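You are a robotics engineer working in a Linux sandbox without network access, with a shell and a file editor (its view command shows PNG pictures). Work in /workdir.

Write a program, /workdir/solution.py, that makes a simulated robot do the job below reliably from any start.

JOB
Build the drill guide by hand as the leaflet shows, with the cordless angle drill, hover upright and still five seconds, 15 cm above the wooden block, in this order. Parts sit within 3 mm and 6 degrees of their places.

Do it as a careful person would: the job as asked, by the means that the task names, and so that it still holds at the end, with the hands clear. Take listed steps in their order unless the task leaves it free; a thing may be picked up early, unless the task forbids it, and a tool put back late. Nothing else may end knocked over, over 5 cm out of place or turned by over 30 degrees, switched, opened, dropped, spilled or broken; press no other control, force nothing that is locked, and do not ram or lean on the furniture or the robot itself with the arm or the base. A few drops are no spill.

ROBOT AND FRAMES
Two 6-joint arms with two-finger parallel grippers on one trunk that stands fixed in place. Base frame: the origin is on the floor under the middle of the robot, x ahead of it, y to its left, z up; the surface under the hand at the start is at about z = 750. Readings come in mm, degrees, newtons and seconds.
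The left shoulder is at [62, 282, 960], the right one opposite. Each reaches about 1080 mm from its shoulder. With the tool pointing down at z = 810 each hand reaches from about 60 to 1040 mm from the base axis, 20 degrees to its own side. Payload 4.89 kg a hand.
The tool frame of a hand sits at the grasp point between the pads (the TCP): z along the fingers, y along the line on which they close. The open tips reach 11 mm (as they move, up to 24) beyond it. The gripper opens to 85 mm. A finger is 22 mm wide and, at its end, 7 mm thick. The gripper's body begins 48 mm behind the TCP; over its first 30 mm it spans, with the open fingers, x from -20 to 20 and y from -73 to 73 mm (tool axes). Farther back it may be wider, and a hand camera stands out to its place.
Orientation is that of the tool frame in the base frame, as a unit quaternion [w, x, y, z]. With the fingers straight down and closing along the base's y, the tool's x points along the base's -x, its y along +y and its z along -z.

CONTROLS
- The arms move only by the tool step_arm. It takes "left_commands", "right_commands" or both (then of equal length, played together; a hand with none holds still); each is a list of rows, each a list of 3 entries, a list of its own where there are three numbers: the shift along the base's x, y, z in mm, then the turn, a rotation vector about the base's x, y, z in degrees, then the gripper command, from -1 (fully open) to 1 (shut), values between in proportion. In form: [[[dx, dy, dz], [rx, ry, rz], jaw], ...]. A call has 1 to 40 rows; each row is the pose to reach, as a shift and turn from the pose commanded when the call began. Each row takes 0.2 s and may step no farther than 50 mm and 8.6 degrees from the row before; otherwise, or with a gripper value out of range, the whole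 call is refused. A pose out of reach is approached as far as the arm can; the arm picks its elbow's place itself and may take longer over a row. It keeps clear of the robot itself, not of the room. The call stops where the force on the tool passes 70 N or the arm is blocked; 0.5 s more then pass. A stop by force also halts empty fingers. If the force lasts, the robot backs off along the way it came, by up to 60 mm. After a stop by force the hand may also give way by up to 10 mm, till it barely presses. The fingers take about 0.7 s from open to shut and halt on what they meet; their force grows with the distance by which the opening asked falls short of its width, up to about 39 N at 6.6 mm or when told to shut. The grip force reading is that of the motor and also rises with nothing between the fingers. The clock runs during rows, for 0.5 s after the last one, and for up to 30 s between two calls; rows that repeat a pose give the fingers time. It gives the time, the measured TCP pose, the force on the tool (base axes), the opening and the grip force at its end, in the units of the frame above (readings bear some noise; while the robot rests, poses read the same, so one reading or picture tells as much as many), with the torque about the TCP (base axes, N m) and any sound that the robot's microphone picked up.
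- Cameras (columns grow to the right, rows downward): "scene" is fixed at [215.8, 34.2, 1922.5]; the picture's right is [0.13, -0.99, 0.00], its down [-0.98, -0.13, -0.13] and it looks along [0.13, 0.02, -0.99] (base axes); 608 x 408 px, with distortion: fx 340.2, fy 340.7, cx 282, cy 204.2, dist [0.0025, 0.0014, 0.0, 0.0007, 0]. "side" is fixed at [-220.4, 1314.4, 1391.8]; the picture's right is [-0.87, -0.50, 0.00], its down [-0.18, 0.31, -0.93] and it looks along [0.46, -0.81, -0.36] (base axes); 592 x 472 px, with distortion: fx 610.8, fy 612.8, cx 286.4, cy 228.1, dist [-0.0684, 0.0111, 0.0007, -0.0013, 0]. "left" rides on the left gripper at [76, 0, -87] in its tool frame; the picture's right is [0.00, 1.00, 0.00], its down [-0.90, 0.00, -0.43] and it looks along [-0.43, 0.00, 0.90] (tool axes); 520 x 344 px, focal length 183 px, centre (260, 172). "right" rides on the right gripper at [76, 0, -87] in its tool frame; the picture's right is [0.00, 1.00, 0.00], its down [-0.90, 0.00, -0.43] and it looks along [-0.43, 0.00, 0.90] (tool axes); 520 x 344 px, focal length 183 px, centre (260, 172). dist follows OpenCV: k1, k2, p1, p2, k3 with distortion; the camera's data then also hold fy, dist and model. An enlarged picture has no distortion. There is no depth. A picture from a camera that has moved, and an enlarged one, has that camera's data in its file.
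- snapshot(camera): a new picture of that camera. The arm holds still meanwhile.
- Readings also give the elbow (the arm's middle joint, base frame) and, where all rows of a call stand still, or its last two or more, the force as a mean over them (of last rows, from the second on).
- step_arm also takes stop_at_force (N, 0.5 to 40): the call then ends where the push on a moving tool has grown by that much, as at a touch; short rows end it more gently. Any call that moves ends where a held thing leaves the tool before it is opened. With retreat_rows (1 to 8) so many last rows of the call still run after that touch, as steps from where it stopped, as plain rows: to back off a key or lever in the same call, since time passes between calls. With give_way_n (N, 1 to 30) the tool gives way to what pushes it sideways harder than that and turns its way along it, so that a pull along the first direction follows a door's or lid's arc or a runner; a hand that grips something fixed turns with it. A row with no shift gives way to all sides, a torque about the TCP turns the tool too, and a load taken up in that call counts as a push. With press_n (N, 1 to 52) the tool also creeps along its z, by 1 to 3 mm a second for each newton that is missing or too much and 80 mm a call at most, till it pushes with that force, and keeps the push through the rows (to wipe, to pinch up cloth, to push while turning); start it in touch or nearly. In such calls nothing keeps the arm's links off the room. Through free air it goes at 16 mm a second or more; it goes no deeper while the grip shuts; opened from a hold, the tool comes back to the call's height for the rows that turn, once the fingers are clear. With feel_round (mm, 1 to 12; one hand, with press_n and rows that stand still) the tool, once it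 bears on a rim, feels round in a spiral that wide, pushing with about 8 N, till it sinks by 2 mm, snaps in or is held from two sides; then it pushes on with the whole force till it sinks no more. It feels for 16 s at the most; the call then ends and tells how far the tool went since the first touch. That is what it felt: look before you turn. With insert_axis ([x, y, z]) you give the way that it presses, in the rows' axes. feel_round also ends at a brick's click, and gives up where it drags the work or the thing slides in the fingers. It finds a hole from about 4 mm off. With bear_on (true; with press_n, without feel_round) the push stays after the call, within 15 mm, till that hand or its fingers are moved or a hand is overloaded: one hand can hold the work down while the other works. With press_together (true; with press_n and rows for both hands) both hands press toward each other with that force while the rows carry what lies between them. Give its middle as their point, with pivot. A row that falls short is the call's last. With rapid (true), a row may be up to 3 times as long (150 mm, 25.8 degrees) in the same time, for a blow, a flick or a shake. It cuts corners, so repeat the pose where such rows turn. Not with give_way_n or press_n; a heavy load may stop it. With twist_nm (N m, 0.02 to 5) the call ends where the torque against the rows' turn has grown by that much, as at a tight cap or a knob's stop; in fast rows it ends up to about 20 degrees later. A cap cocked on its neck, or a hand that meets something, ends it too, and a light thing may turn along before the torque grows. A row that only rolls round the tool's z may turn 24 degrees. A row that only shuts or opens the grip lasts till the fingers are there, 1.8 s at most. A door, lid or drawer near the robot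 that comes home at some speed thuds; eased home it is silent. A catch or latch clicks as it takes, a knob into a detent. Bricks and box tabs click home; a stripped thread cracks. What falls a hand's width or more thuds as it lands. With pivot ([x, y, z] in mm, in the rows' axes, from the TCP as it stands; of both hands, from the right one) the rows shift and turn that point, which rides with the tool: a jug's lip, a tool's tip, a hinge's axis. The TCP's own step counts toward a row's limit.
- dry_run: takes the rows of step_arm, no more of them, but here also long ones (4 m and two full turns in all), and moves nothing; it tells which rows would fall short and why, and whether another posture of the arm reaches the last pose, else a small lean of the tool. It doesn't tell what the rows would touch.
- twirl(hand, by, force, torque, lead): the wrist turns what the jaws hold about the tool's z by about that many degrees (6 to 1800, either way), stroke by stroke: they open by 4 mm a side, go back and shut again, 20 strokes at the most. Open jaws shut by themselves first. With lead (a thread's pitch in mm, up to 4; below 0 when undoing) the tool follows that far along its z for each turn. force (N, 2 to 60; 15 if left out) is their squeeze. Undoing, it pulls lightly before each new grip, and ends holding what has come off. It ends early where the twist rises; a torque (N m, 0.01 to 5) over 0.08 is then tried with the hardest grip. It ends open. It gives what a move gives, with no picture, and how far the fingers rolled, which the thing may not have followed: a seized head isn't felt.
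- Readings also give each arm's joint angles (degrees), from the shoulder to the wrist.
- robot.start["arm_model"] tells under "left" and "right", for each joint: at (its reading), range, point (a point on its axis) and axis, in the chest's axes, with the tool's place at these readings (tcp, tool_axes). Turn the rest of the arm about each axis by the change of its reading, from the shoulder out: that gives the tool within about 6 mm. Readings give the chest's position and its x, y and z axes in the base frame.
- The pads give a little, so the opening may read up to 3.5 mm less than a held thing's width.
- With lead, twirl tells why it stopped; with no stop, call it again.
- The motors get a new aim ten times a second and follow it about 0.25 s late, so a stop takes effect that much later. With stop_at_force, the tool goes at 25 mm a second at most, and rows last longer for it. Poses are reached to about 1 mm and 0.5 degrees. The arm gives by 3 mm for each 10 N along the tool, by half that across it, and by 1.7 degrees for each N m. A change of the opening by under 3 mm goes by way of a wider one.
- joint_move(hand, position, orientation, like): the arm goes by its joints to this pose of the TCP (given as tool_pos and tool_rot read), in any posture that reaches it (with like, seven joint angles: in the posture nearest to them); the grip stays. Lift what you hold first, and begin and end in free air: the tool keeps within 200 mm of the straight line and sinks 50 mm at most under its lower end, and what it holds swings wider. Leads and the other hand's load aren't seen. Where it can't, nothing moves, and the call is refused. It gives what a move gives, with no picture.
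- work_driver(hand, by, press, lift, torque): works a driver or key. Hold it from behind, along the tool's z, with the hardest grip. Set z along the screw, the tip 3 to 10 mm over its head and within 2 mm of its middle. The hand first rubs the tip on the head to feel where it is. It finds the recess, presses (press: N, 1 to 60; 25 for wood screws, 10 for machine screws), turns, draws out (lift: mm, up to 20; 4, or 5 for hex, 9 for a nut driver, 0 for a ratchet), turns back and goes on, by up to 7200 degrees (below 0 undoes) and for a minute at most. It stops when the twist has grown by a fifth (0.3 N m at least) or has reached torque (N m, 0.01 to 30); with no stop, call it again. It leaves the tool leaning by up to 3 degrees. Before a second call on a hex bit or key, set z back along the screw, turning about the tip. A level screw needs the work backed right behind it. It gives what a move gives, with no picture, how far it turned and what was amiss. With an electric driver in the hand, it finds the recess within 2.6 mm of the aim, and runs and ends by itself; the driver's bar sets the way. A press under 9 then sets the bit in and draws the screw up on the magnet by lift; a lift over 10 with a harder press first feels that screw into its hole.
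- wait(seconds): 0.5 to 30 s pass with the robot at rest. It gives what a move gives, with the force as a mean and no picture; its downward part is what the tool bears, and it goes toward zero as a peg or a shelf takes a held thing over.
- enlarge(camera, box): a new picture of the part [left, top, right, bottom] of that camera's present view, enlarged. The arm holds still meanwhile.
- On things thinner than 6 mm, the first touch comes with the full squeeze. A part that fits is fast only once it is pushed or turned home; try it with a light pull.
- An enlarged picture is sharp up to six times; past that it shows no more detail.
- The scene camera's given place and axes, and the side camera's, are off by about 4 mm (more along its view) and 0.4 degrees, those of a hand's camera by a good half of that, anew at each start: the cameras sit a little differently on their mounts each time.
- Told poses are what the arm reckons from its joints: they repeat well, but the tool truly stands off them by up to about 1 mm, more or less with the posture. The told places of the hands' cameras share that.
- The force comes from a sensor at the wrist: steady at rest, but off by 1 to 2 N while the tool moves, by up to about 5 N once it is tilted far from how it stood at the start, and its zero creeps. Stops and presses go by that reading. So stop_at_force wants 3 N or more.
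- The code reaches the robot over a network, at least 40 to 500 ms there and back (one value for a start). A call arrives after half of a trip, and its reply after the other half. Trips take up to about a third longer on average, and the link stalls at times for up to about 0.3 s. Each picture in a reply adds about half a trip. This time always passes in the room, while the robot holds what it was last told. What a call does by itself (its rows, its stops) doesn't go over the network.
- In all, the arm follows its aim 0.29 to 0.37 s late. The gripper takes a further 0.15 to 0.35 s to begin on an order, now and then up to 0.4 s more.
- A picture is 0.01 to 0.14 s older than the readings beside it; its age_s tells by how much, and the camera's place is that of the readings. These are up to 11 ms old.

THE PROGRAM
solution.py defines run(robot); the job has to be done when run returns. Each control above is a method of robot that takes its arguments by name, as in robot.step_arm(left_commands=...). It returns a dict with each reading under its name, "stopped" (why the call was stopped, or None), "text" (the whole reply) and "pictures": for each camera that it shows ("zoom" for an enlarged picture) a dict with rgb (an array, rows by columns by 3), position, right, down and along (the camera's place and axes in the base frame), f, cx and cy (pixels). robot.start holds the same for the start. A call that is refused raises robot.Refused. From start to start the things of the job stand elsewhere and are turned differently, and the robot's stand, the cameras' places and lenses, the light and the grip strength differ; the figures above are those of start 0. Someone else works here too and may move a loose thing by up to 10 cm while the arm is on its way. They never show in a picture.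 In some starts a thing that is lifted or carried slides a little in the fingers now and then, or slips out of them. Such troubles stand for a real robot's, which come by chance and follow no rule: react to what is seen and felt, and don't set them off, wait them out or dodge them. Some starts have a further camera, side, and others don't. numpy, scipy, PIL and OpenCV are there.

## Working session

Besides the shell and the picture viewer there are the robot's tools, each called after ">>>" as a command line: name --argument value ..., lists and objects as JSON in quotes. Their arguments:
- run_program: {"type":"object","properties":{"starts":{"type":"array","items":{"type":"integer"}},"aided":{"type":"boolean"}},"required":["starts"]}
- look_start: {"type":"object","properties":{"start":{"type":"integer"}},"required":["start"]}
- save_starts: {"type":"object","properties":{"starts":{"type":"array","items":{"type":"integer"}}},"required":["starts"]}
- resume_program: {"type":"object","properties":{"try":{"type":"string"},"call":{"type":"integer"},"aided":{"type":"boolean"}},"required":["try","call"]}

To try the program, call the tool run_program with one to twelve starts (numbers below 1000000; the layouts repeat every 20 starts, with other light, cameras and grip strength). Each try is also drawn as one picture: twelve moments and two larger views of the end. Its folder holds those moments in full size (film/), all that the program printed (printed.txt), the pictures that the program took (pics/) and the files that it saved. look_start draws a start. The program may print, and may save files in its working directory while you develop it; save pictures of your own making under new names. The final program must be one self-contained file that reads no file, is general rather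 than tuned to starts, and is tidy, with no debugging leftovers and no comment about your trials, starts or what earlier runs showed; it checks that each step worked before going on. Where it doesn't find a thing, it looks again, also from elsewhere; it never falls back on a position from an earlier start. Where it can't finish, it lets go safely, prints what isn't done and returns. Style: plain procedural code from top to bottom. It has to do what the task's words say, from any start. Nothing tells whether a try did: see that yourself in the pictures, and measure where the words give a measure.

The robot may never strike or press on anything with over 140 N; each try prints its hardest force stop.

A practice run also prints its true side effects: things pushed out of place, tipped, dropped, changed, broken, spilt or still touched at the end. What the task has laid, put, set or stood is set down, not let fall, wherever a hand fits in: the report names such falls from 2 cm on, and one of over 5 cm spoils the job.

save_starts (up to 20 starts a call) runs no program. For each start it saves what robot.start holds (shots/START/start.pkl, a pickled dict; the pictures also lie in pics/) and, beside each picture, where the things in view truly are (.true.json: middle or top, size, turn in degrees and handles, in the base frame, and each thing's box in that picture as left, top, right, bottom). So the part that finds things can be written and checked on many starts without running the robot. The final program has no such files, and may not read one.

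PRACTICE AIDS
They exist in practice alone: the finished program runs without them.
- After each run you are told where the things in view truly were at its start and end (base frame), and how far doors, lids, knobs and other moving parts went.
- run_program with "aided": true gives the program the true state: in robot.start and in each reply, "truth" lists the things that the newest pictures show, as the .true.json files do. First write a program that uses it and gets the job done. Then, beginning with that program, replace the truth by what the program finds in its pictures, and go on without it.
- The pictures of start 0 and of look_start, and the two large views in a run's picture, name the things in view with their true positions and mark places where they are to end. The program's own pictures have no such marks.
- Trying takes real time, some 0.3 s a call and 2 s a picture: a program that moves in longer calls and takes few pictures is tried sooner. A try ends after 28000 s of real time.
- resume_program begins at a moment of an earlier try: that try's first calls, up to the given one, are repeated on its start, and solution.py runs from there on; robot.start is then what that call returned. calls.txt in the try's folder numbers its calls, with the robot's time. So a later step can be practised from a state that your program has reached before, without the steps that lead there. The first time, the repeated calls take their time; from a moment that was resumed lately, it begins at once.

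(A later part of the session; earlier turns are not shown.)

```bash
cd /workdir && ls runs | tail -13 && d=$(ls -d runs/029_*320*) && ls $d $d/film && cat $d/printed.txt && tail -150 $d/calls.txt | cut -c1-220
```

```text
028_start219
029_start302
029_start303
029_start307
029_start309
029_start310
029_start312
029_start316
029_start317
029_start320
029_start324
029_start326
029_start334
runs/029_start320:
calls.txt
film
film.png
pics
printed.txt
solution.py

runs/029_start320/film:
00_0s.png
01_53s.png
02_82s.png
03_136s.png
04_202s.png
05_290s.png
06_370s.png
07_518s.png
08_740s.png
09_981s.png
10_1096s.png
11_1250s.png
Trouble: the post slipped out
Trouble: the drill has slipped, and needs a new grip
Trouble: the drill stands off its place
Trouble: no hand can get at the drill
Trouble: no hand can get at the drill
Trouble: no hand can get at the drill
Trouble: no hand can get at the drill
Trouble: no hand can get at the drill
Trouble: no hand can get at the drill
Trouble: no hand can get at the drill
Trouble: no hand can get at the drill
Trouble: no hand can get at the drill
Trouble: no hand can get at the drill
Not done: hover the drill, put the drill back
303 778.8 s enlarge
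304 782.3 s step_arm
305 782.5 s enlarge
306 799.2 s step_arm
307 799.4 s enlarge
308 801.9 s step_arm
309 802.1 s enlarge
310 807.2 s step_arm
311 812.3 s step_arm
312 812.5 s enlarge
313 819.2 s step_arm
314 819.4 s enlarge
315 821.7 s step_arm
316 829.0 s step_arm
317 831.4 s step_arm
318 831.6 s enlarge
319 835.2 s step_arm
320 835.4 s enlarge
321 838.7 s step_arm
322 838.9 s enlarge
323 842.2 s step_arm
324 842.4 s enlarge
325 858.9 s step_arm
326 859.0 s enlarge
327 866.8 s step_arm
328 868.1 s step_arm
329 868.3 s enlarge
330 872.8 s step_arm
331 876.4 s step_arm
332 876.6 s enlarge
333 880.9 s step_arm
334 881.1 s enlarge
335 883.5 s step_arm
336 889.8 s step_arm
337 890.0 s enlarge
338 893.5 s step_arm
339 893.7 s enlarge
340 897.1 s step_arm
341 897.3 s enlarge
342 900.6 s step_arm
343 900.8 s enlarge
344 917.1 s step_arm
345 917.2 s enlarge
346 925.0 s step_arm
347 926.4 s step_arm
348 926.5 s enlarge
349 930.8 s step_arm
350 934.5 s step_arm
351 934.6 s enlarge
352 939.0 s step_arm
353 939.1 s enlarge
354 941.7 s step_arm
355 947.9 s step_arm
356 948.1 s enlarge
357 951.0 s step_arm
358 951.2 s enlarge
359 954.8 s step_arm
360 954.9 s enlarge
361 958.0 s step_arm
362 958.2 s enlarge
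363 972.8 s step_arm
364 972.9 s enlarge
365 980.6 s step_arm
366 981.8 s step_arm
367 982.0 s enlarge
368 986.0 s step_arm
369 989.8 s step_arm
370 990.0 s enlarge
371 995.3 s step_arm
372 995.5 s enlarge
373 998.0 s step_arm
374 1005.3 s step_arm
375 1007.7 s step_arm
376 1007.9 s enlarge
377 1011.5 s step_arm
378 1011.6 s enlarge
379 1015.0 s step_arm
380 1015.1 s enlarge
381 1018.5 s step_arm
382 1018.7 s enlarge
383 1035.9 s step_arm
384 1036.1 s enlarge
385 1043.8 s step_arm
386 1045.2 s step_arm
387 1045.4 s enlarge
388 1049.7 s step_arm
389 1053.4 s step_arm
390 1053.6 s enlarge
391 1057.9 s step_arm
392 1058.1 s enlarge
393 1060.6 s step_arm
394 1066.9 s step_arm
395 1067.0 s enlarge
396 1071.3 s step_arm
397 1071.5 s enlarge
398 1074.7 s step_arm
399 1074.9 s enlarge
400 1078.4 s step_arm
401 1078.6 s enlarge
402 1095.7 s step_arm
403 1095.9 s enlarge
404 1098.4 s step_arm
405 1098.6 s enlarge
406 1103.9 s step_arm
407 1109.0 s step_arm
408 1109.2 s enlarge
409 1115.9 s step_arm
410 1116.1 s enlarge
411 1118.8 s step_arm
412 1126.2 s step_arm
413 1128.5 s step_arm
414 1128.7 s enlarge
415 1132.3 s step_arm
416 1132.5 s enlarge
417 1135.8 s step_arm
418 1136.0 s enlarge
419 1139.4 s step_arm
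420 1139.5 s enlarge
421 1156.3 s step_arm
422 1156.5 s enlarge
423 1164.2 s step_arm
424 1165.6 s step_arm
425 1165.8 s enlarge
426 1170.2 s step_arm
427 1173.9 s step_arm
428 1174.1 s enlarge
429 1178.4 s step_arm
430 1178.6 s enlarge
431 1181.2 s step_arm
432 1187.5 s step_arm
433 1187.6 s enlarge
434 1191.3 s step_arm
435 1191.5 s enlarge
436 1194.8 s step_arm
437 1195.0 s enlarge
438 1198.3 s step_arm
439 1198.5 s enlarge
440 1216.9 s step_arm
441 1217.1 s enlarge
442 1224.8 s step_arm
443 1226.2 s step_arm
444 1226.4 s enlarge
445 1230.9 s step_arm
446 1234.6 s step_arm
447 1234.8 s enlarge
448 1239.1 s step_arm
449 1239.3 s enlarge
450 1241.7 s step_arm
451 1243.4 s step_arm
452 1249.4 s step_arm
```

```bash
cd /workdir && cat src/d_shape.py src/i_measure.py
```

```text
# ---------------------------------------------------------------- shapes

def box(x, y, z):
    """A solid between these limits: its pose, its half sizes and whether it is round."""
    limits = np.array([x, y, z], float)
    return pose_of(limits.mean(1)), np.ptp(limits, axis=1) / 2, False


def rod(radius, low, high, at=np.eye(4)):
    return at @ pose_of((0, 0, (low + high) / 2)), np.array([radius, radius, (high - low) / 2]), True


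def turned_part(profile, seat, head, lies_at, colour):
    """A post or bushing. Its origin is at its foot; the thick part, which is gripped, runs from seat to head."""
    rods = [rod(r, low, high) for (r, low), (r_next, high) in zip(profile, profile[1:]) if r == r_next]
    return {"profile": profile, "solids": rods, "seat": seat, "head": head, "lies at": lies_at, "colour": colour,
            "spacing": 0.7, "width": 2 * max(r for r, _ in profile), "length": profile[-1][1]}


def bushing(shank, head, bore, colour):
    profile = [(0, 0), (shank - 1.4, 0), (shank, 1.8), (shank, 22), (head, 22), (head, 34.1), (head - 0.95, 35.1),
               (bore, 35.1), (0, 35.1)]
    return turned_part(profile, 22, 34, 80, colour)


def loft(sections):
    """Rings of points and normals on a body with rounded sections: height, back, front, half width, squareness."""
    marks = np.r_[0, np.cumsum(np.abs(np.diff(sections[:, :4], axis=0)).max(1))]
    along, angle = np.union1d(marks, np.arange(0.01, marks[-1], 4)), np.linspace(0, 2 * np.pi, 73)
    z, back, front, side, power = (np.interp(along, marks, column)[:, None] for column in sections.T)
    x, y = np.cos(angle), np.sin(angle)
    radius = (np.abs(x) ** power + np.abs(y) ** power) ** (-1 / power)
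    points = np.dstack([(front + back + (front - back) * radius * x) / 2, side * radius * y, z + 0 * x])
    return np.dstack([points, unit(np.cross(*np.gradient(points, axis=(1, 0))))])


PITCH = 38.1  # between the holes of the bar
BLOCK_HEIGHT = 89.0
BAR_BODY = [box((-95, 95), (-18, 18), (-7, 7))]
BLOCK_BODY = [box((-195.8, 159.2), (-55.5, 33.5), (-BLOCK_HEIGHT, 0))]  # from the midpoint of its two holes
BOARD_BODY = [box((-125, 125), (-65, 65), (0, 6)), box((-125, 125), (18, 62), (6, 38))]
SHEET_BODY = [box((-318.5, 318.5), (-323.5, 323.5), (-12, 0))]
BATTERY = box((-64, 64), (-37.5, 37.5), (0, 40))
SPINDLE = pose_of((0, 0, 312), turn((0, 90, 0)))
HANDLE = pose_of((-22, 0, 0))
HANDLE_DEPTH = 19.0  # how far the fingertips reach past the handle's middle
DRILL_SECTIONS = np.array([
    (-0.1, -55, 55, 28, 25), (0, -63, 63, 36, 25), (2, -65, 65, 38, 25), (10, -65, 65, 38, 25), (40.5, -65, 65, 38, 18),
    (52.7, -62.3, 62.8, 36.2, 8.8), (57, -61.4, 58.3, 35.9, 4.3), (64.7, -62.7, 59.4, 36, 3.8),
    (71.5, -59.5, 48.5, 31.7, 3.8), (77, -54.2, 26.8, 27.5, 3.5), (87.3, -48, 5.8, 21, 3.3), (94, -45.4, 0.8, 18, 2.5),
    (135, -45, 4.2, 19.6, 2.5), (166, -44.3, 0.4, 18, 2.5), (190, -46, 2, 19, 2.5), (214, -51.4, 12.5, 26.3, 2.5),
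    (235, -51.3, 7.7, 28.3, 2.4), (267.5, -51.5, 4, 27.7, 2.5), (287, -49.6, 2.7, 25.5, 2), (288, -45, 0, 21, 2.2),
    (317.7, -42, -2, 18.5, 2.6), (328.6, -37.7, -6.8, 14.4, 2.6), (331, -24, -20, 2, 2)])
SHAPES = {
    "post": turned_part([(0, 0), (4.2, 0), (5.6, 1.9), (5.6, 30), (11, 30), (11, 49.2), (10.2, 50), (5, 50), (5, 72.2),
                         (3.7, 74.1), (0, 74.1)], 30, 50, 90, "steel"),
    "black bushing": bushing(8, 12, 5.15, "black"),
    "gold bushing": bushing(5.85, 10, 4.15, "gold"),
    "bar": {"solids": BAR_BODY, "edged": BAR_BODY, "spacing": 2.0, "width": 36.0, "colour": "red",
            "holes": [(i * PITCH, 0, 7, r) for i, r in zip(range(-2, 3), (5.25, 6.1, 8.1, 6.1, 5.25))]},
    "block": {"solids": BLOCK_BODY, "edged": BLOCK_BODY, "spacing": 5.0,
              "holes": [(-2 * PITCH, 0, -1.3, 6), (2 * PITCH, 0, -1.3, 6)]},
    "board": {"solids": BOARD_BODY + [box((x - 5, x + 5), (-60, -10), (6, 16)) for x in (-57, 57)],
              "edged": BOARD_BODY, "spacing": 4.0,
              "holes": [(i * 50, 40, 38, r) for i, r in zip(range(-2, 3), (6.2, 6.2, 7, 9, 7))]},
    "drill": {"solids": [BATTERY, box((-62, 57), (-35, 35), (40, 76)), box((-50, 12), (-24, 24), (76, 90)),
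                         box((-44, 0), (-17, 17), (90, 195)), box((0, 9), (-9, 9), (161, 195)),
                         rod(31, 195, 290, HANDLE), rod(23, 290, 332, HANDLE), rod(14, 0, 35, SPINDLE),
                         rod(6, 35, 108, SPINDLE)],
              "surface": loft(DRILL_SECTIONS), "sections": DRILL_SECTIONS, "seams": (10, 57, 287),
              "edged": [box((45, 105), (-3, 3), (312.2, 312.4))], "spacing": 4.0},
    "sheet": {"solids": SHEET_BODY, "edged": SHEET_BODY, "spacing": 10.0},
}
BLOCK_HOLES = {"solids": [], "holes": SHAPES["block"]["holes"], "spacing": 1.5}


def fingertip(width):
    """How far the fingertips reach beyond the TCP at this opening."""
    return np.sqrt(57.15 ** 2 - (width / 2 - 5.85) ** 2) - 32.85


def hand_solids(width):
    """The fingers, their linkage, and the body with the camera, as three lists of solids in the tool frame."""
    tip, half = fingertip(width), max(width, 0) / 2
    fingers, links = [], [box((-16, 16), (-40, 40), (-98, -48))]
    for side in (-1, 1):
        fingers += [box((-11, 11), (side * half, side * (half + 7)), (tip - 38, tip)),
                    box((-8, 8), (side * (half + 7), side * (half + 13)), (tip - 38, tip - 5))]
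        links += [box((-14, 14), (side * (half + 1), side * (half + 31)), (tip - 62, tip - 38)),
                  box((-19, 19), (side * 20, side * max(66, half + 31)), (-90, tip - 62))]
    body = [rod(38, -200, -98), box((-53, -28), (-22, 22), (-121, -82)), box((64, 101), (-14, 14), (-116, -81)),
            box((38, 64), (-6, 6), (-126, -103))]
    return fingers, links, body


def placed(solids, pose):
    return [(pose @ own, half, is_round) for own, half, is_round in solids]


def distance_to(solids, points):
    """Distance of each point from the nearest solid; below zero inside."""
    flat = points.reshape(-1, 3).T.astype(np.float32)
    nearest = np.full(flat.shape[1], 1e4, np.float32)
    for pose, half, is_round in solids:
        pose, half = pose.astype(np.float32), half.astype(np.float32)
        x, y, z = np.abs(pose[:3, :3].T @ (flat - pose[:3, 3:]))
        over = np.array([np.sqrt(x * x + y * y) - half[0], z - half[2]] if is_round
                        else [x - half[0], y - half[1], z - half[2]])
        nearest = np.minimum(nearest, np.sqrt((np.maximum(over, 0) ** 2).sum(0)) + np.minimum(over.max(0), 0))
    return nearest.reshape(points.shape[:-1])


def hidden(solids, points, eye):
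    """Which points the solids hide from the eye."""
    blocked = np.zeros(np.broadcast_shapes(points.shape, np.shape(eye))[:-1], bool)
    for pose, half, is_round in solids:
        start, way = (points - pose[:3, 3]) @ pose[:3, :3], (eye - points) @ pose[:3, :3] + 1e-9
        first, second = (0.1 - half - start) / way, (half - 0.1 - start) / way
        enter, leave = np.minimum(first, second).max(-1), np.maximum(first, second).min(-1)
        if is_round:
            a, b = (way[..., :2] ** 2).sum(-1), (way[..., :2] * start[..., :2]).sum(-1)
            root = np.sqrt(np.maximum(b * b - a * ((start[..., :2] ** 2).sum(-1) - (half[0] - 0.1) ** 2), 0))
            enter, leave = np.maximum(enter, (-b - root) / a), np.minimum(leave, (-b + root) / a)
        blocked |= (enter < leave) & (leave > 0) & (enter < 1)
    return blocked


def corners(solids, margin=0.0):
    signs = np.array(list(itertools.product((-1, 1), repeat=3)))
    return np.concatenate([carry(pose, signs * (half + margin)) for pose, half, _ in solids])


def line_samples(a, b, spacing):
    count = max(int(np.linalg.norm(b - a) / spacing), 1)
    share = (np.arange(count)[:, None] + 0.5) / count
    return np.c_[a + share * (b - a), np.tile(unit(b - a), (count, 1))]


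def ring_samples(centre, radius, spacing):
    angle = np.linspace(0, 2 * np.pi, max(int(2 * np.pi * radius / spacing), 12), endpoint=False)
    outward = np.c_[np.cos(angle), np.sin(angle), 0 * angle]
    return np.c_[centre + radius * outward, np.cross(UP, outward)]


def box_outline(solid, eye, spacing):
    pose, half, _ = solid
    local, pieces = eye - pose[:3, 3], []
    for along, sign_a, sign_b in itertools.product(range(3), (-1, 1), (-1, 1)):
        a, b = (along + 1) % 3, (along + 2) % 3
        if sign_a * local[a] > half[a] or sign_b * local[b] > half[b]:
            middle = pose[:3, 3] + half * (sign_a * np.eye(3)[a] + sign_b * np.eye(3)[b])
            pieces.append(line_samples(middle - half * np.eye(3)[along], middle + half * np.eye(3)[along], spacing))
    return pieces


def flanks(radius, low, high, eye, spacing):
    """The two sides of an upright round column, as the eye sees them."""
    x, y = eye[:2] / radius
    angles = np.arctan2(y, x) + np.array([-1, 1]) * np.arccos(min(1 / np.hypot(x, y), 1))
    sides = radius * np.c_[np.cos(angles), np.sin(angles)]
    return [line_samples(np.r_[side, low], np.r_[side, high], spacing) for side in sides if np.hypot(x, y) > 1]


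def lathe_outline(profile, eye, spacing):
    """Rims and flanks of a turned part. The profile lists radius and height from the foot to the top."""
    profile, pieces = np.array(profile, float), []
    normals = unit(np.diff(profile, axis=0)[:, ::-1] * (1, -1))
    for i, (radius, height) in enumerate(profile[1:-1]):
        ring = ring_samples(UP * height, radius, spacing)
        sight = eye - ring[:, :3]
        facing = np.c_[(sight[:, :2] * ring[:, :2]).sum(1) / radius, sight[:, 2]] @ normals[i:i + 2].T > 0
        creased = np.abs(normals[i:i + 2, 1]).max() > 0.99
        pieces.append(ring[facing.any(1) & (creased | ~facing.all(1))])
        if normals[i + 1, 0] > 0.99:
            pieces += flanks(radius, height, profile[i + 2, 1], eye, spacing)
    return pieces


def loft_outline(surface, seams, eye):
    """Where a lofted surface turns away from the eye, and its seams at these heights."""
    facing, pieces = ((eye - surface[..., :3]) * surface[..., 3:]).sum(-1), []
    for grid, front in ((surface, facing), (surface.swapaxes(0, 1), facing.T)):
        turns = front[:-1] * front[1:] < 0
        a, b = front[:-1][turns, None], front[1:][turns, None]
        rim = (grid[1:][turns] * a - grid[:-1][turns] * b) / (a - b)
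        pieces.append(np.c_[rim[:, :3], unit(np.cross(rim[:, 3:], eye - rim[:, :3]))])
    seam = surface[np.isin(surface[..., 2], seams) & (facing > 0)]
    return pieces + [np.c_[seam[:, :3], unit(np.cross(UP, seam[:, 3:]))]]


def behind_loft(sections, points, eye):
    """Which points a lofted body hides from the eye."""
    x, y, z = (points + np.geomspace(3, 330, 24)[:, None, None] * unit(eye - points)).T
    back, front, side, power = (np.interp(z, sections[:, 0], column) for column in sections.T[1:])
    inside = np.abs((2 * x - front - back) / (front - back)) ** power + np.abs(y / side) ** power < 0.95
    return (inside & (z > sections[0, 0]) & (z < sections[-1, 0])).any(1)


def outline(shape, pose, view, screens=()):
    """Points and directions along the edges that a view shows of a shape, in the shape's own frame."""
    eye = carry(np.linalg.inv(pose), view["pose"][:3, 3])
    spacing = max(shape["spacing"], 2.0 * np.linalg.norm(eye) / view["f"])
    pieces = lathe_outline(shape["profile"], eye, spacing) if "profile" in shape else []
    for solid in shape.get("edged", ()):
        pieces += box_outline(solid, eye, spacing)
    for *centre, radius in shape.get("holes", ()):
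        pieces.append(ring_samples(np.array(centre), radius, spacing / 3))
    if "sections" in shape:
        samples = np.concatenate(pieces + loft_outline(shape["surface"], shape["seams"], eye))
        samples = samples[~behind_loft(shape["sections"], samples[:, :3], eye)]
    else:
        samples = np.concatenate(pieces)
        samples = samples[~hidden(shape["solids"], samples[:, :3], eye)]
    points = carry(pose, samples[:, :3])
    pixels = project(view, points)
    seen = (pixels > 3).all(1) & (pixels < size_of(view) - 4).all(1)
    seen &= ~hidden([*screens, *view["screens"]], points, view["pose"][:3, 3])
    return samples[seen]


# ---------------------------------------------------------------- measuring from close by

def hole_pixels(view, block):
    """The middles of the block's two holes in a view, or None where they aren't both clear."""
    single, pixels = dict(BLOCK_HOLES, holes=[(0, 0, 0, 6)]), []
    for *centre, _ in BLOCK_HOLES["holes"]:
        guess = slide_to_edges(single, block @ pose_of(centre), [view], 12)[0]
        pose, score = fit(single, guess, [view], (3, 3, 0.01, 0.01, 0.01, 0.01), 1.5, slack=0.001)
        if score < 0.6:
            return None
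        pixels.append(project(view, pose[:3, 3]))
    return np.array(pixels)


def calibrate(job, hand):
    """Find how the hand's camera truly sits, by viewing the block's holes from many sides."""
    block, holes = the(job, "block"), np.array(BLOCK_HOLES["holes"])[:, :3]
    area = carry(block["pose"], corners([box((-100, 100), (-22, 22), (0, 1))]))
    poses, _, cost = view_poses(job, hand, area, others(job, block), (210, 280, 380))
    roll = solve_arm(job["arm"][hand], poses)[0][:, 5]
    cost[np.abs(roll) > 125] = np.inf
    chosen, turns = [int(np.argmin(cost + np.abs(roll) / 100))], Rotation.from_matrix(poses[:, :3, :3])
    while len(chosen) < 7:
        novelty = np.min([np.degrees((turns * turns[i].inv()).magnitude()) / 2
                          + angle_to(poses[:, :3, 2], poses[i, :3, 2]) for i in chosen], axis=0)
        chosen.append(int(np.argmin(cost - novelty / 25)))
    sightings = []
    for i in sorted(chosen, key=lambda i: roll[i]):
        if travel(job, hand, poses[i]):
            view = look(job, hand, area)
            sightings.append((view, hole_pixels(view, block["pose"])))
    sightings = [(view, pixels) for view, pixels in sightings if pixels is not None]
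    require(len(sightings) >= 5, "the block's holes aren't where they were seen")

    def misses(x):
        fix, points = pose_of(x[:3], turn(x[3:6])), carry(flat_pose(*x[6:]), holes)
        each = [(project(dict(view, pose=view["told"] @ fix), points) - pixels) / view["f"] * 250
                for view, pixels in sightings]
        return np.r_[np.ravel(each), 0.1 * x[:3] / 3, 0.1 * x[3:6] / 0.3]

    result = least_squares(misses, np.r_[np.zeros(6), block["pose"][:3, 3], yaw_of(block["pose"])])
    say(job, "cal", hand, len(sightings), result.x, np.abs(result.fun).max().round(2), result.fun.std().round(2))  #DEV
    require(np.abs(result.fun).max() < 0.9, "the views of the block's holes disagree")
    job["fix"][hand] = pose_of(result.x[:3], turn(result.x[3:6]))
    job["levels"][hand] = result.x[8] - BLOCK_HEIGHT
    set_level(job, job["levels"][hand])
    block["pose"] = flat_pose(*result.x[6:])


def set_level(job, level):
    """Take the work top to be at this height, with all that stands on it."""
    for thing in job["things"]:
        thing["pose"] = shifted(thing["pose"], (level - job["sheet"]) * UP)
    job["sheet"] = level


def use_hand(job, hand):
    require(park(job, other_hand(hand)), "the other hand can't get out of the way")
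    job["hand"] = hand
    set_level(job, job["levels"].get(hand, job["sheet"]))


def close_views(job, hand, points, area, screens, count, distances, slant):
    """Pictures of an area from different sides, about slant degrees off the vertical, with these points in sight."""
    poses, directions, cost = view_poses(job, hand, points, screens, distances)
    cost += (np.abs(angle_to(directions, UP) - slant) / 15) ** 2
    views = []
    for _ in range(count):
        i = go_to_best(job, hand, poses, cost + joint_travel(job, hand, poses) / 90)
        require(i is not None, "there is no clear way to look from close by")
        views.append(look(job, hand, area))
        cost += 4 * np.clip(1 - angle_to(directions, directions[i]) / 45, 0, 1)
    return views


def measure_loose(job, hand, thing):
    """Pin down a loose thing's pose from two close views, and that of the board or the drill right beside it."""
    kind, shape, screens = thing["kind"], SHAPES[thing["kind"]], others(job, thing)
    area = points = corners(solids_of(thing), 6)
    points[:, 2] = np.maximum(points[:, 2], thing["pose"][2, 3] + 1)
    if kind == "bar":
        guesses, distances = [thing["pose"] @ pose_of((slide, 0, 0)) for slide in (-PITCH, 0, PITCH)], (220, 280, 380)
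    elif kind == "drill":
        guesses, distances = [thing["pose"] @ flat_pose(0, 0, 0, yaw) for yaw in range(-12, 13, 2)], (380, 450, 520)
    else:
        place = resting_places(job, carry(thing["pose"], [(shape["seat"] + shape["head"]) / 2 * UP]))[0]
        guesses, distances = stances(shape, place), (170, 230, 320, 430)
        area, points = around(place), skin(solids_of(thing), 20)
    job["tag"] = "loose " + kind  #DEV
    views = close_views(job, hand, points, area, screens, 2, distances, 30)
    pose, score = best_fit(kind, guesses, views, screens, 8, 0.4)
    say(job, "loose", kind, brief(pose), round(score, 2), "was", brief(thing["pose"]))  #DEV
    require(score > least_score(kind), "the %s isn't where it was seen" % kind)
    thing.update({"pose": pose, "measured by": hand})
    for neighbour in (the(job, "board"), the(job, "drill")):
        if neighbour is not thing and distance_to(solids_of(neighbour), corners(solids_of(thing))).min() < 35:
            pose, score = refine(neighbour["kind"], neighbour["pose"], views, others(job, neighbour), 1.5)
            if score > 0.4:
                neighbour["pose"] = pose


def still_there(job, hand, thing):
    """Whether a thing just ahead of the fingers is where it is taken to be."""
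    shape, area, screens = SHAPES[thing["kind"]], corners(solids_of(thing), 6), others(job, thing)
    job["tag"] = "pre " + thing["kind"]  #DEV
    if thing["kind"] == "drill":
        views = [look(job, side, corners(solids_of(thing), 70)) for side in HANDS]
        near, far = (slide_to_edges(shape, thing["pose"], views, reach, screens, 3)[1] for reach in (6, 102))
        say(job, "pre drill", round(near, 2), round(far, 2))  #DEV
        return near > 0.85 * far
    score = fit(shape, thing["pose"], [look(job, hand, area)], (0.5, 0.5, 0.5, 0.3, 0.3, 0.3), 2, None, screens, 0.2)[1]
    say(job, "pre", round(score, 2))  #DEV
    return score > 0.7 * least_score(thing["kind"])


def fitted_parts(job, kind=None):
    return [thing for thing in job["things"] if "slot" in thing and kind in (None, thing["kind"])]


def move_block(job, pose):
    """The block lies level at this pose, with what has been built on it."""
    block, pose = the(job, "block"), flat_pose(*pose[:3, 3], yaw_of(pose))
    for thing in fitted_parts(job):
        thing["pose"] = pose @ np.linalg.inv(block["pose"]) @ thing["pose"]
    block["pose"] = pose


def seat_pose(job, kind, slot):
    """Where a part belongs. The slot counts hole pitches from the middle of the guide."""
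    block = the(job, "block")["pose"]
    if kind == "post":
        return block @ pose_of((slot * PITCH, 0, -SHAPES["post"]["seat"]))
    if kind == "bar":
        a, b = (post["pose"][:2, 3] for post in sorted(fitted_parts(job, "post"), key=lambda post: post["slot"]))
        return flat_pose(*(a + b) / 2, block[2, 3] + 27, np.degrees(np.arctan2(*(b - a)[::-1])))
    bar = fitted_parts(job, "bar")[0]["pose"]
    along = np.sign(bar[:3, 0] @ block[:3, 0]) * slot * PITCH
    return flat_pose(*carry(bar, (along, 0, 7))[:2], block[2, 3] + 34 - SHAPES[kind]["seat"], yaw_of(block))


def fit_on_block(job, thing, view):
    """Fit the block's open holes, or a part that sits on it, holding it level at its height."""
    shape, held = BLOCK_HOLES if thing["kind"] == "block" else SHAPES[thing["kind"]], job["held"]
    screens = others(job, thing) + placed(SHAPES[held["kind"]]["solids"], view["tool"] @ held["grip"])
    guess = slide_to_edges(shape, thing["pose"], [view], 9, screens)[0]
    pose, score = fit(shape, guess, [view], (2, 2, 0.15, 0.15, 0.15, 1), 2, screens=screens, slack=0.1)
    say(job, "seat", thing["kind"], (pose - thing["pose"])[:3, 3], round(score, 2))  #DEV
    require(score > 0.7 * least_score(thing["kind"]), "the %s isn't where it was" % thing["kind"])
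    return pose


def measure_seat(job, hand, kind):
    """Look again at what the part in the hand goes into or onto."""
    block = the(job, "block")
    bearers = [block] if kind == "post" else fitted_parts(job, "post" if kind == "bar" else "bar")
    heights, slant = {"post": ((1, 2), 15), "bar": ((22, 47), 25)}.get(kind, ((35, 36), 15))
    points = carry(block["pose"], skin([box((-102, 102), (-22, 22), heights)], 25))
    job["tag"] = "seat " + kind  #DEV
    view = close_views(job, hand, points, points, others(job, *fitted_parts(job)), 1, (200, 250, 330, 420), slant)[0]
    poses = [fit_on_block(job, thing, view) for thing in bearers]
    move_block(job, poses[0] @ np.linalg.inv(bearers[0]["pose"]) @ block["pose"])
    for thing, pose in zip(bearers, poses):
        thing["pose"] = flat_pose(*pose[:3, 3], yaw_of(pose))


def measure_held_part(job, hand):
    """A part is taken to sit as it did, unless its outline fits clearly better after a slide or a swing."""
    thing, shape = job["held"], SHAPES[job["held"]["kind"]]
    view = look(job, hand, corners(placed(shape["solids"], tool_pose(job, hand) @ thing["grip"]), 8))
    tool = view["tool"]
    pads = tool @ pose_of((fingertip(thing["width"]) - 8) * UP)
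    kept, kept_score = fit(shape, tool @ thing["grip"], [view], (0.5, 0.7, 0.4, 0.7, 1.5, 0.7), 2, pads, slack=0.01)
    swung = ranked(slide_to_edges(shape, nudged(kept, pads, (0, 0, 0, 0, swing, 0)), [view], 10, plane=tool[:3, ::2].T)
                   for swing in range(-24, 25, 4))
    free, free_score = ranked(fit(shape, guess, [view], (4, 0.7, 4, 0.7, 8, 0.7), 3, pads, slack=0.01)
                              for guess in (kept, swung[0][0]))[0]
    say(job, "held", delta(tool, free if free_score > kept_score + 0.1 else kept, thing["grip"]), "%.2f %.2f" % (kept_score, free_score))  #DEV
    thing["grip"] = np.linalg.inv(tool) @ (free if free_score > kept_score + 0.1 else kept)


def fit_held_drill(drill, tool, views, changes, reach, give):
    """The best pose and score of the held drill, from starts that have sunk, swung and twisted since it was gripped."""
    shape, pads = SHAPES["drill"], tool @ pose_of((fingertip(drill["width"]) - HANDLE_DEPTH) * UP)
    handle, slack = tool @ drill["first grip"] @ HANDLE, 0.01 if len(views) == 1 else 0.5
    starts = [nudged(handle @ flat_pose(0, 0, -sink, twist) @ np.linalg.inv(HANDLE), pads, (0, 0, 0, 0, swing, 0))
              for sink, swing, twist in itertools.product(*changes)]
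    slid = ranked(slide_to_edges(shape, start, views, reach, (), reach / 6, tool[:3, ::2].T) for start in starts)
    fits = ranked(fit(shape, guess, views, give, reach / 4, pads, slack=slack)
                  for guess in [tool @ drill["grip"]] + [pose for pose, _ in slid[:6]])
    return fit(shape, fits[0][0], views, give, 3, pads, slack=slack)


def has_slipped(drill):
    distance, angle = gap_between(np.linalg.inv(drill["grip"]), np.linalg.inv(drill["first grip"]))
    return distance > 16 or angle > 7


def views_of_held(job, hand):
    """Pictures of the held thing that the other hand takes from two sides."""
    thing, tool, watcher = job["held"], tool_pose(job, hand), other_hand(hand)
    aloft = dict(thing, pose=tool @ thing["grip"])
    scene = dict(job, held=None, things=[aloft if other is thing else other for other in job["things"]])
    balls, radii = limb_balls(solve_arm(job["arm"][hand], tool[None])[1], tool[:3, 2])
    screens = [rod(radius, -radius, radius, pose_of(middle)) for middle, radius in zip(balls[8:, 0], radii[8:, 0])]
    screens = screens[1::2] + placed(sum(hand_solids(thing["width"]), []), tool)
    points = corners(solids_of(aloft))
    job["tag"] = "watch"  #DEV
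    try:
        views = close_views(scene, watcher, points, corners(solids_of(aloft), 50), screens, 2, (400, 480, 560, 650), 45)
    finally:
        park(scene, watcher)
    return [dict(view, screens=view["screens"] + screens) for view in views]


def measure_held_drill(job, hand):
    """The hand's own camera shows a small slide. After a long one it sees too little, and the other hand looks."""
    drill = job["held"]
    view = look(job, hand, corners(placed([BATTERY], tool_pose(job, hand) @ drill["first grip"]), 60))
    tool = view["tool"]
    pose, score = fit_held_drill(drill, tool, [view], ((0, 12, 24), range(-12, 13, 6), (0,)), 12, (4, 1, 4, 3, 8, 1))
    say(job, "held", delta(tool, pose, drill["grip"]), round(score, 2))  #DEV
    if score < 0.4 or has_slipped(drill) or has_slipped(dict(drill, grip=np.linalg.inv(tool) @ pose)):
        changes = (10, 45), range(-30, 31, 5), range(-20, 21, 10)
        pose, score = fit_held_drill(drill, tool, views_of_held(job, hand), changes, 24, (6, 4, 6, 5, 5, 5))
        say(job, "watched", delta(tool, pose, drill["grip"]), round(score, 2))  #DEV
        require(score > 0.25, "the drill doesn't show clearly in the hand")
    drill["grip"] = np.linalg.inv(tool) @ pose


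def measure_held(job, hand):
    """See how the thing sits between the pads now."""
    check_hold(job)
    job["tag"] = "held " + job["held"]["kind"]; first = len(job["log"])  #DEV
    if holds(job, "drill"):
        measure_held_drill(job, hand)
    else:
        measure_held_part(job, hand)
    job["log"][first]["result"] = job["held"]["grip"]  #DEV


def sits_in_place(job, thing, views):
    shape, screens = SHAPES[thing["kind"]], others(job, thing)
    pose, score = fit(shape, thing["pose"], views, (1.5, 1.5, 1, 1, 1, 0.5), 2.5, screens=screens)
    distance, angle = gap_between(pose, thing["pose"])
    say(job, "sits", thing["kind"], pose[:3, 3] - thing["pose"][:3, 3], round(angle, 1), round(score, 2))  #DEV
    return score > 0.6 * least_score(thing["kind"]) and distance < 3 and angle < 6


def inspect_guide(job):
    """Look the guide over from two sides. A part that doesn't show in its place is to be looked for elsewhere."""
    points = np.concatenate([skin(solids_of(thing), 20) for thing in fitted_parts(job)])
    points = points[points[:, 2] > the(job, "block")["pose"][2, 3] + 1]
    job["tag"] = "inspect"  #DEV
    views = close_views(job, job["hand"], points, points.mean(0) + 1.2 * (points - points.mean(0)),
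                        others(job, *fitted_parts(job)), 2, (220, 280, 360), 40)
    in_sight = [thing for thing in fitted_parts(job) if thing["kind"] != "post" or not fitted_parts(job, "bar")]
    amiss = []
    for thing in in_sight:
        doubted = not sits_in_place(job, thing, views)
        amiss += [thing["kind"]] * (doubted and not thing.get("doubted"))
        thing["doubted"] = doubted
    require(not amiss, "not seen in its place: " + ", ".join(amiss))
```

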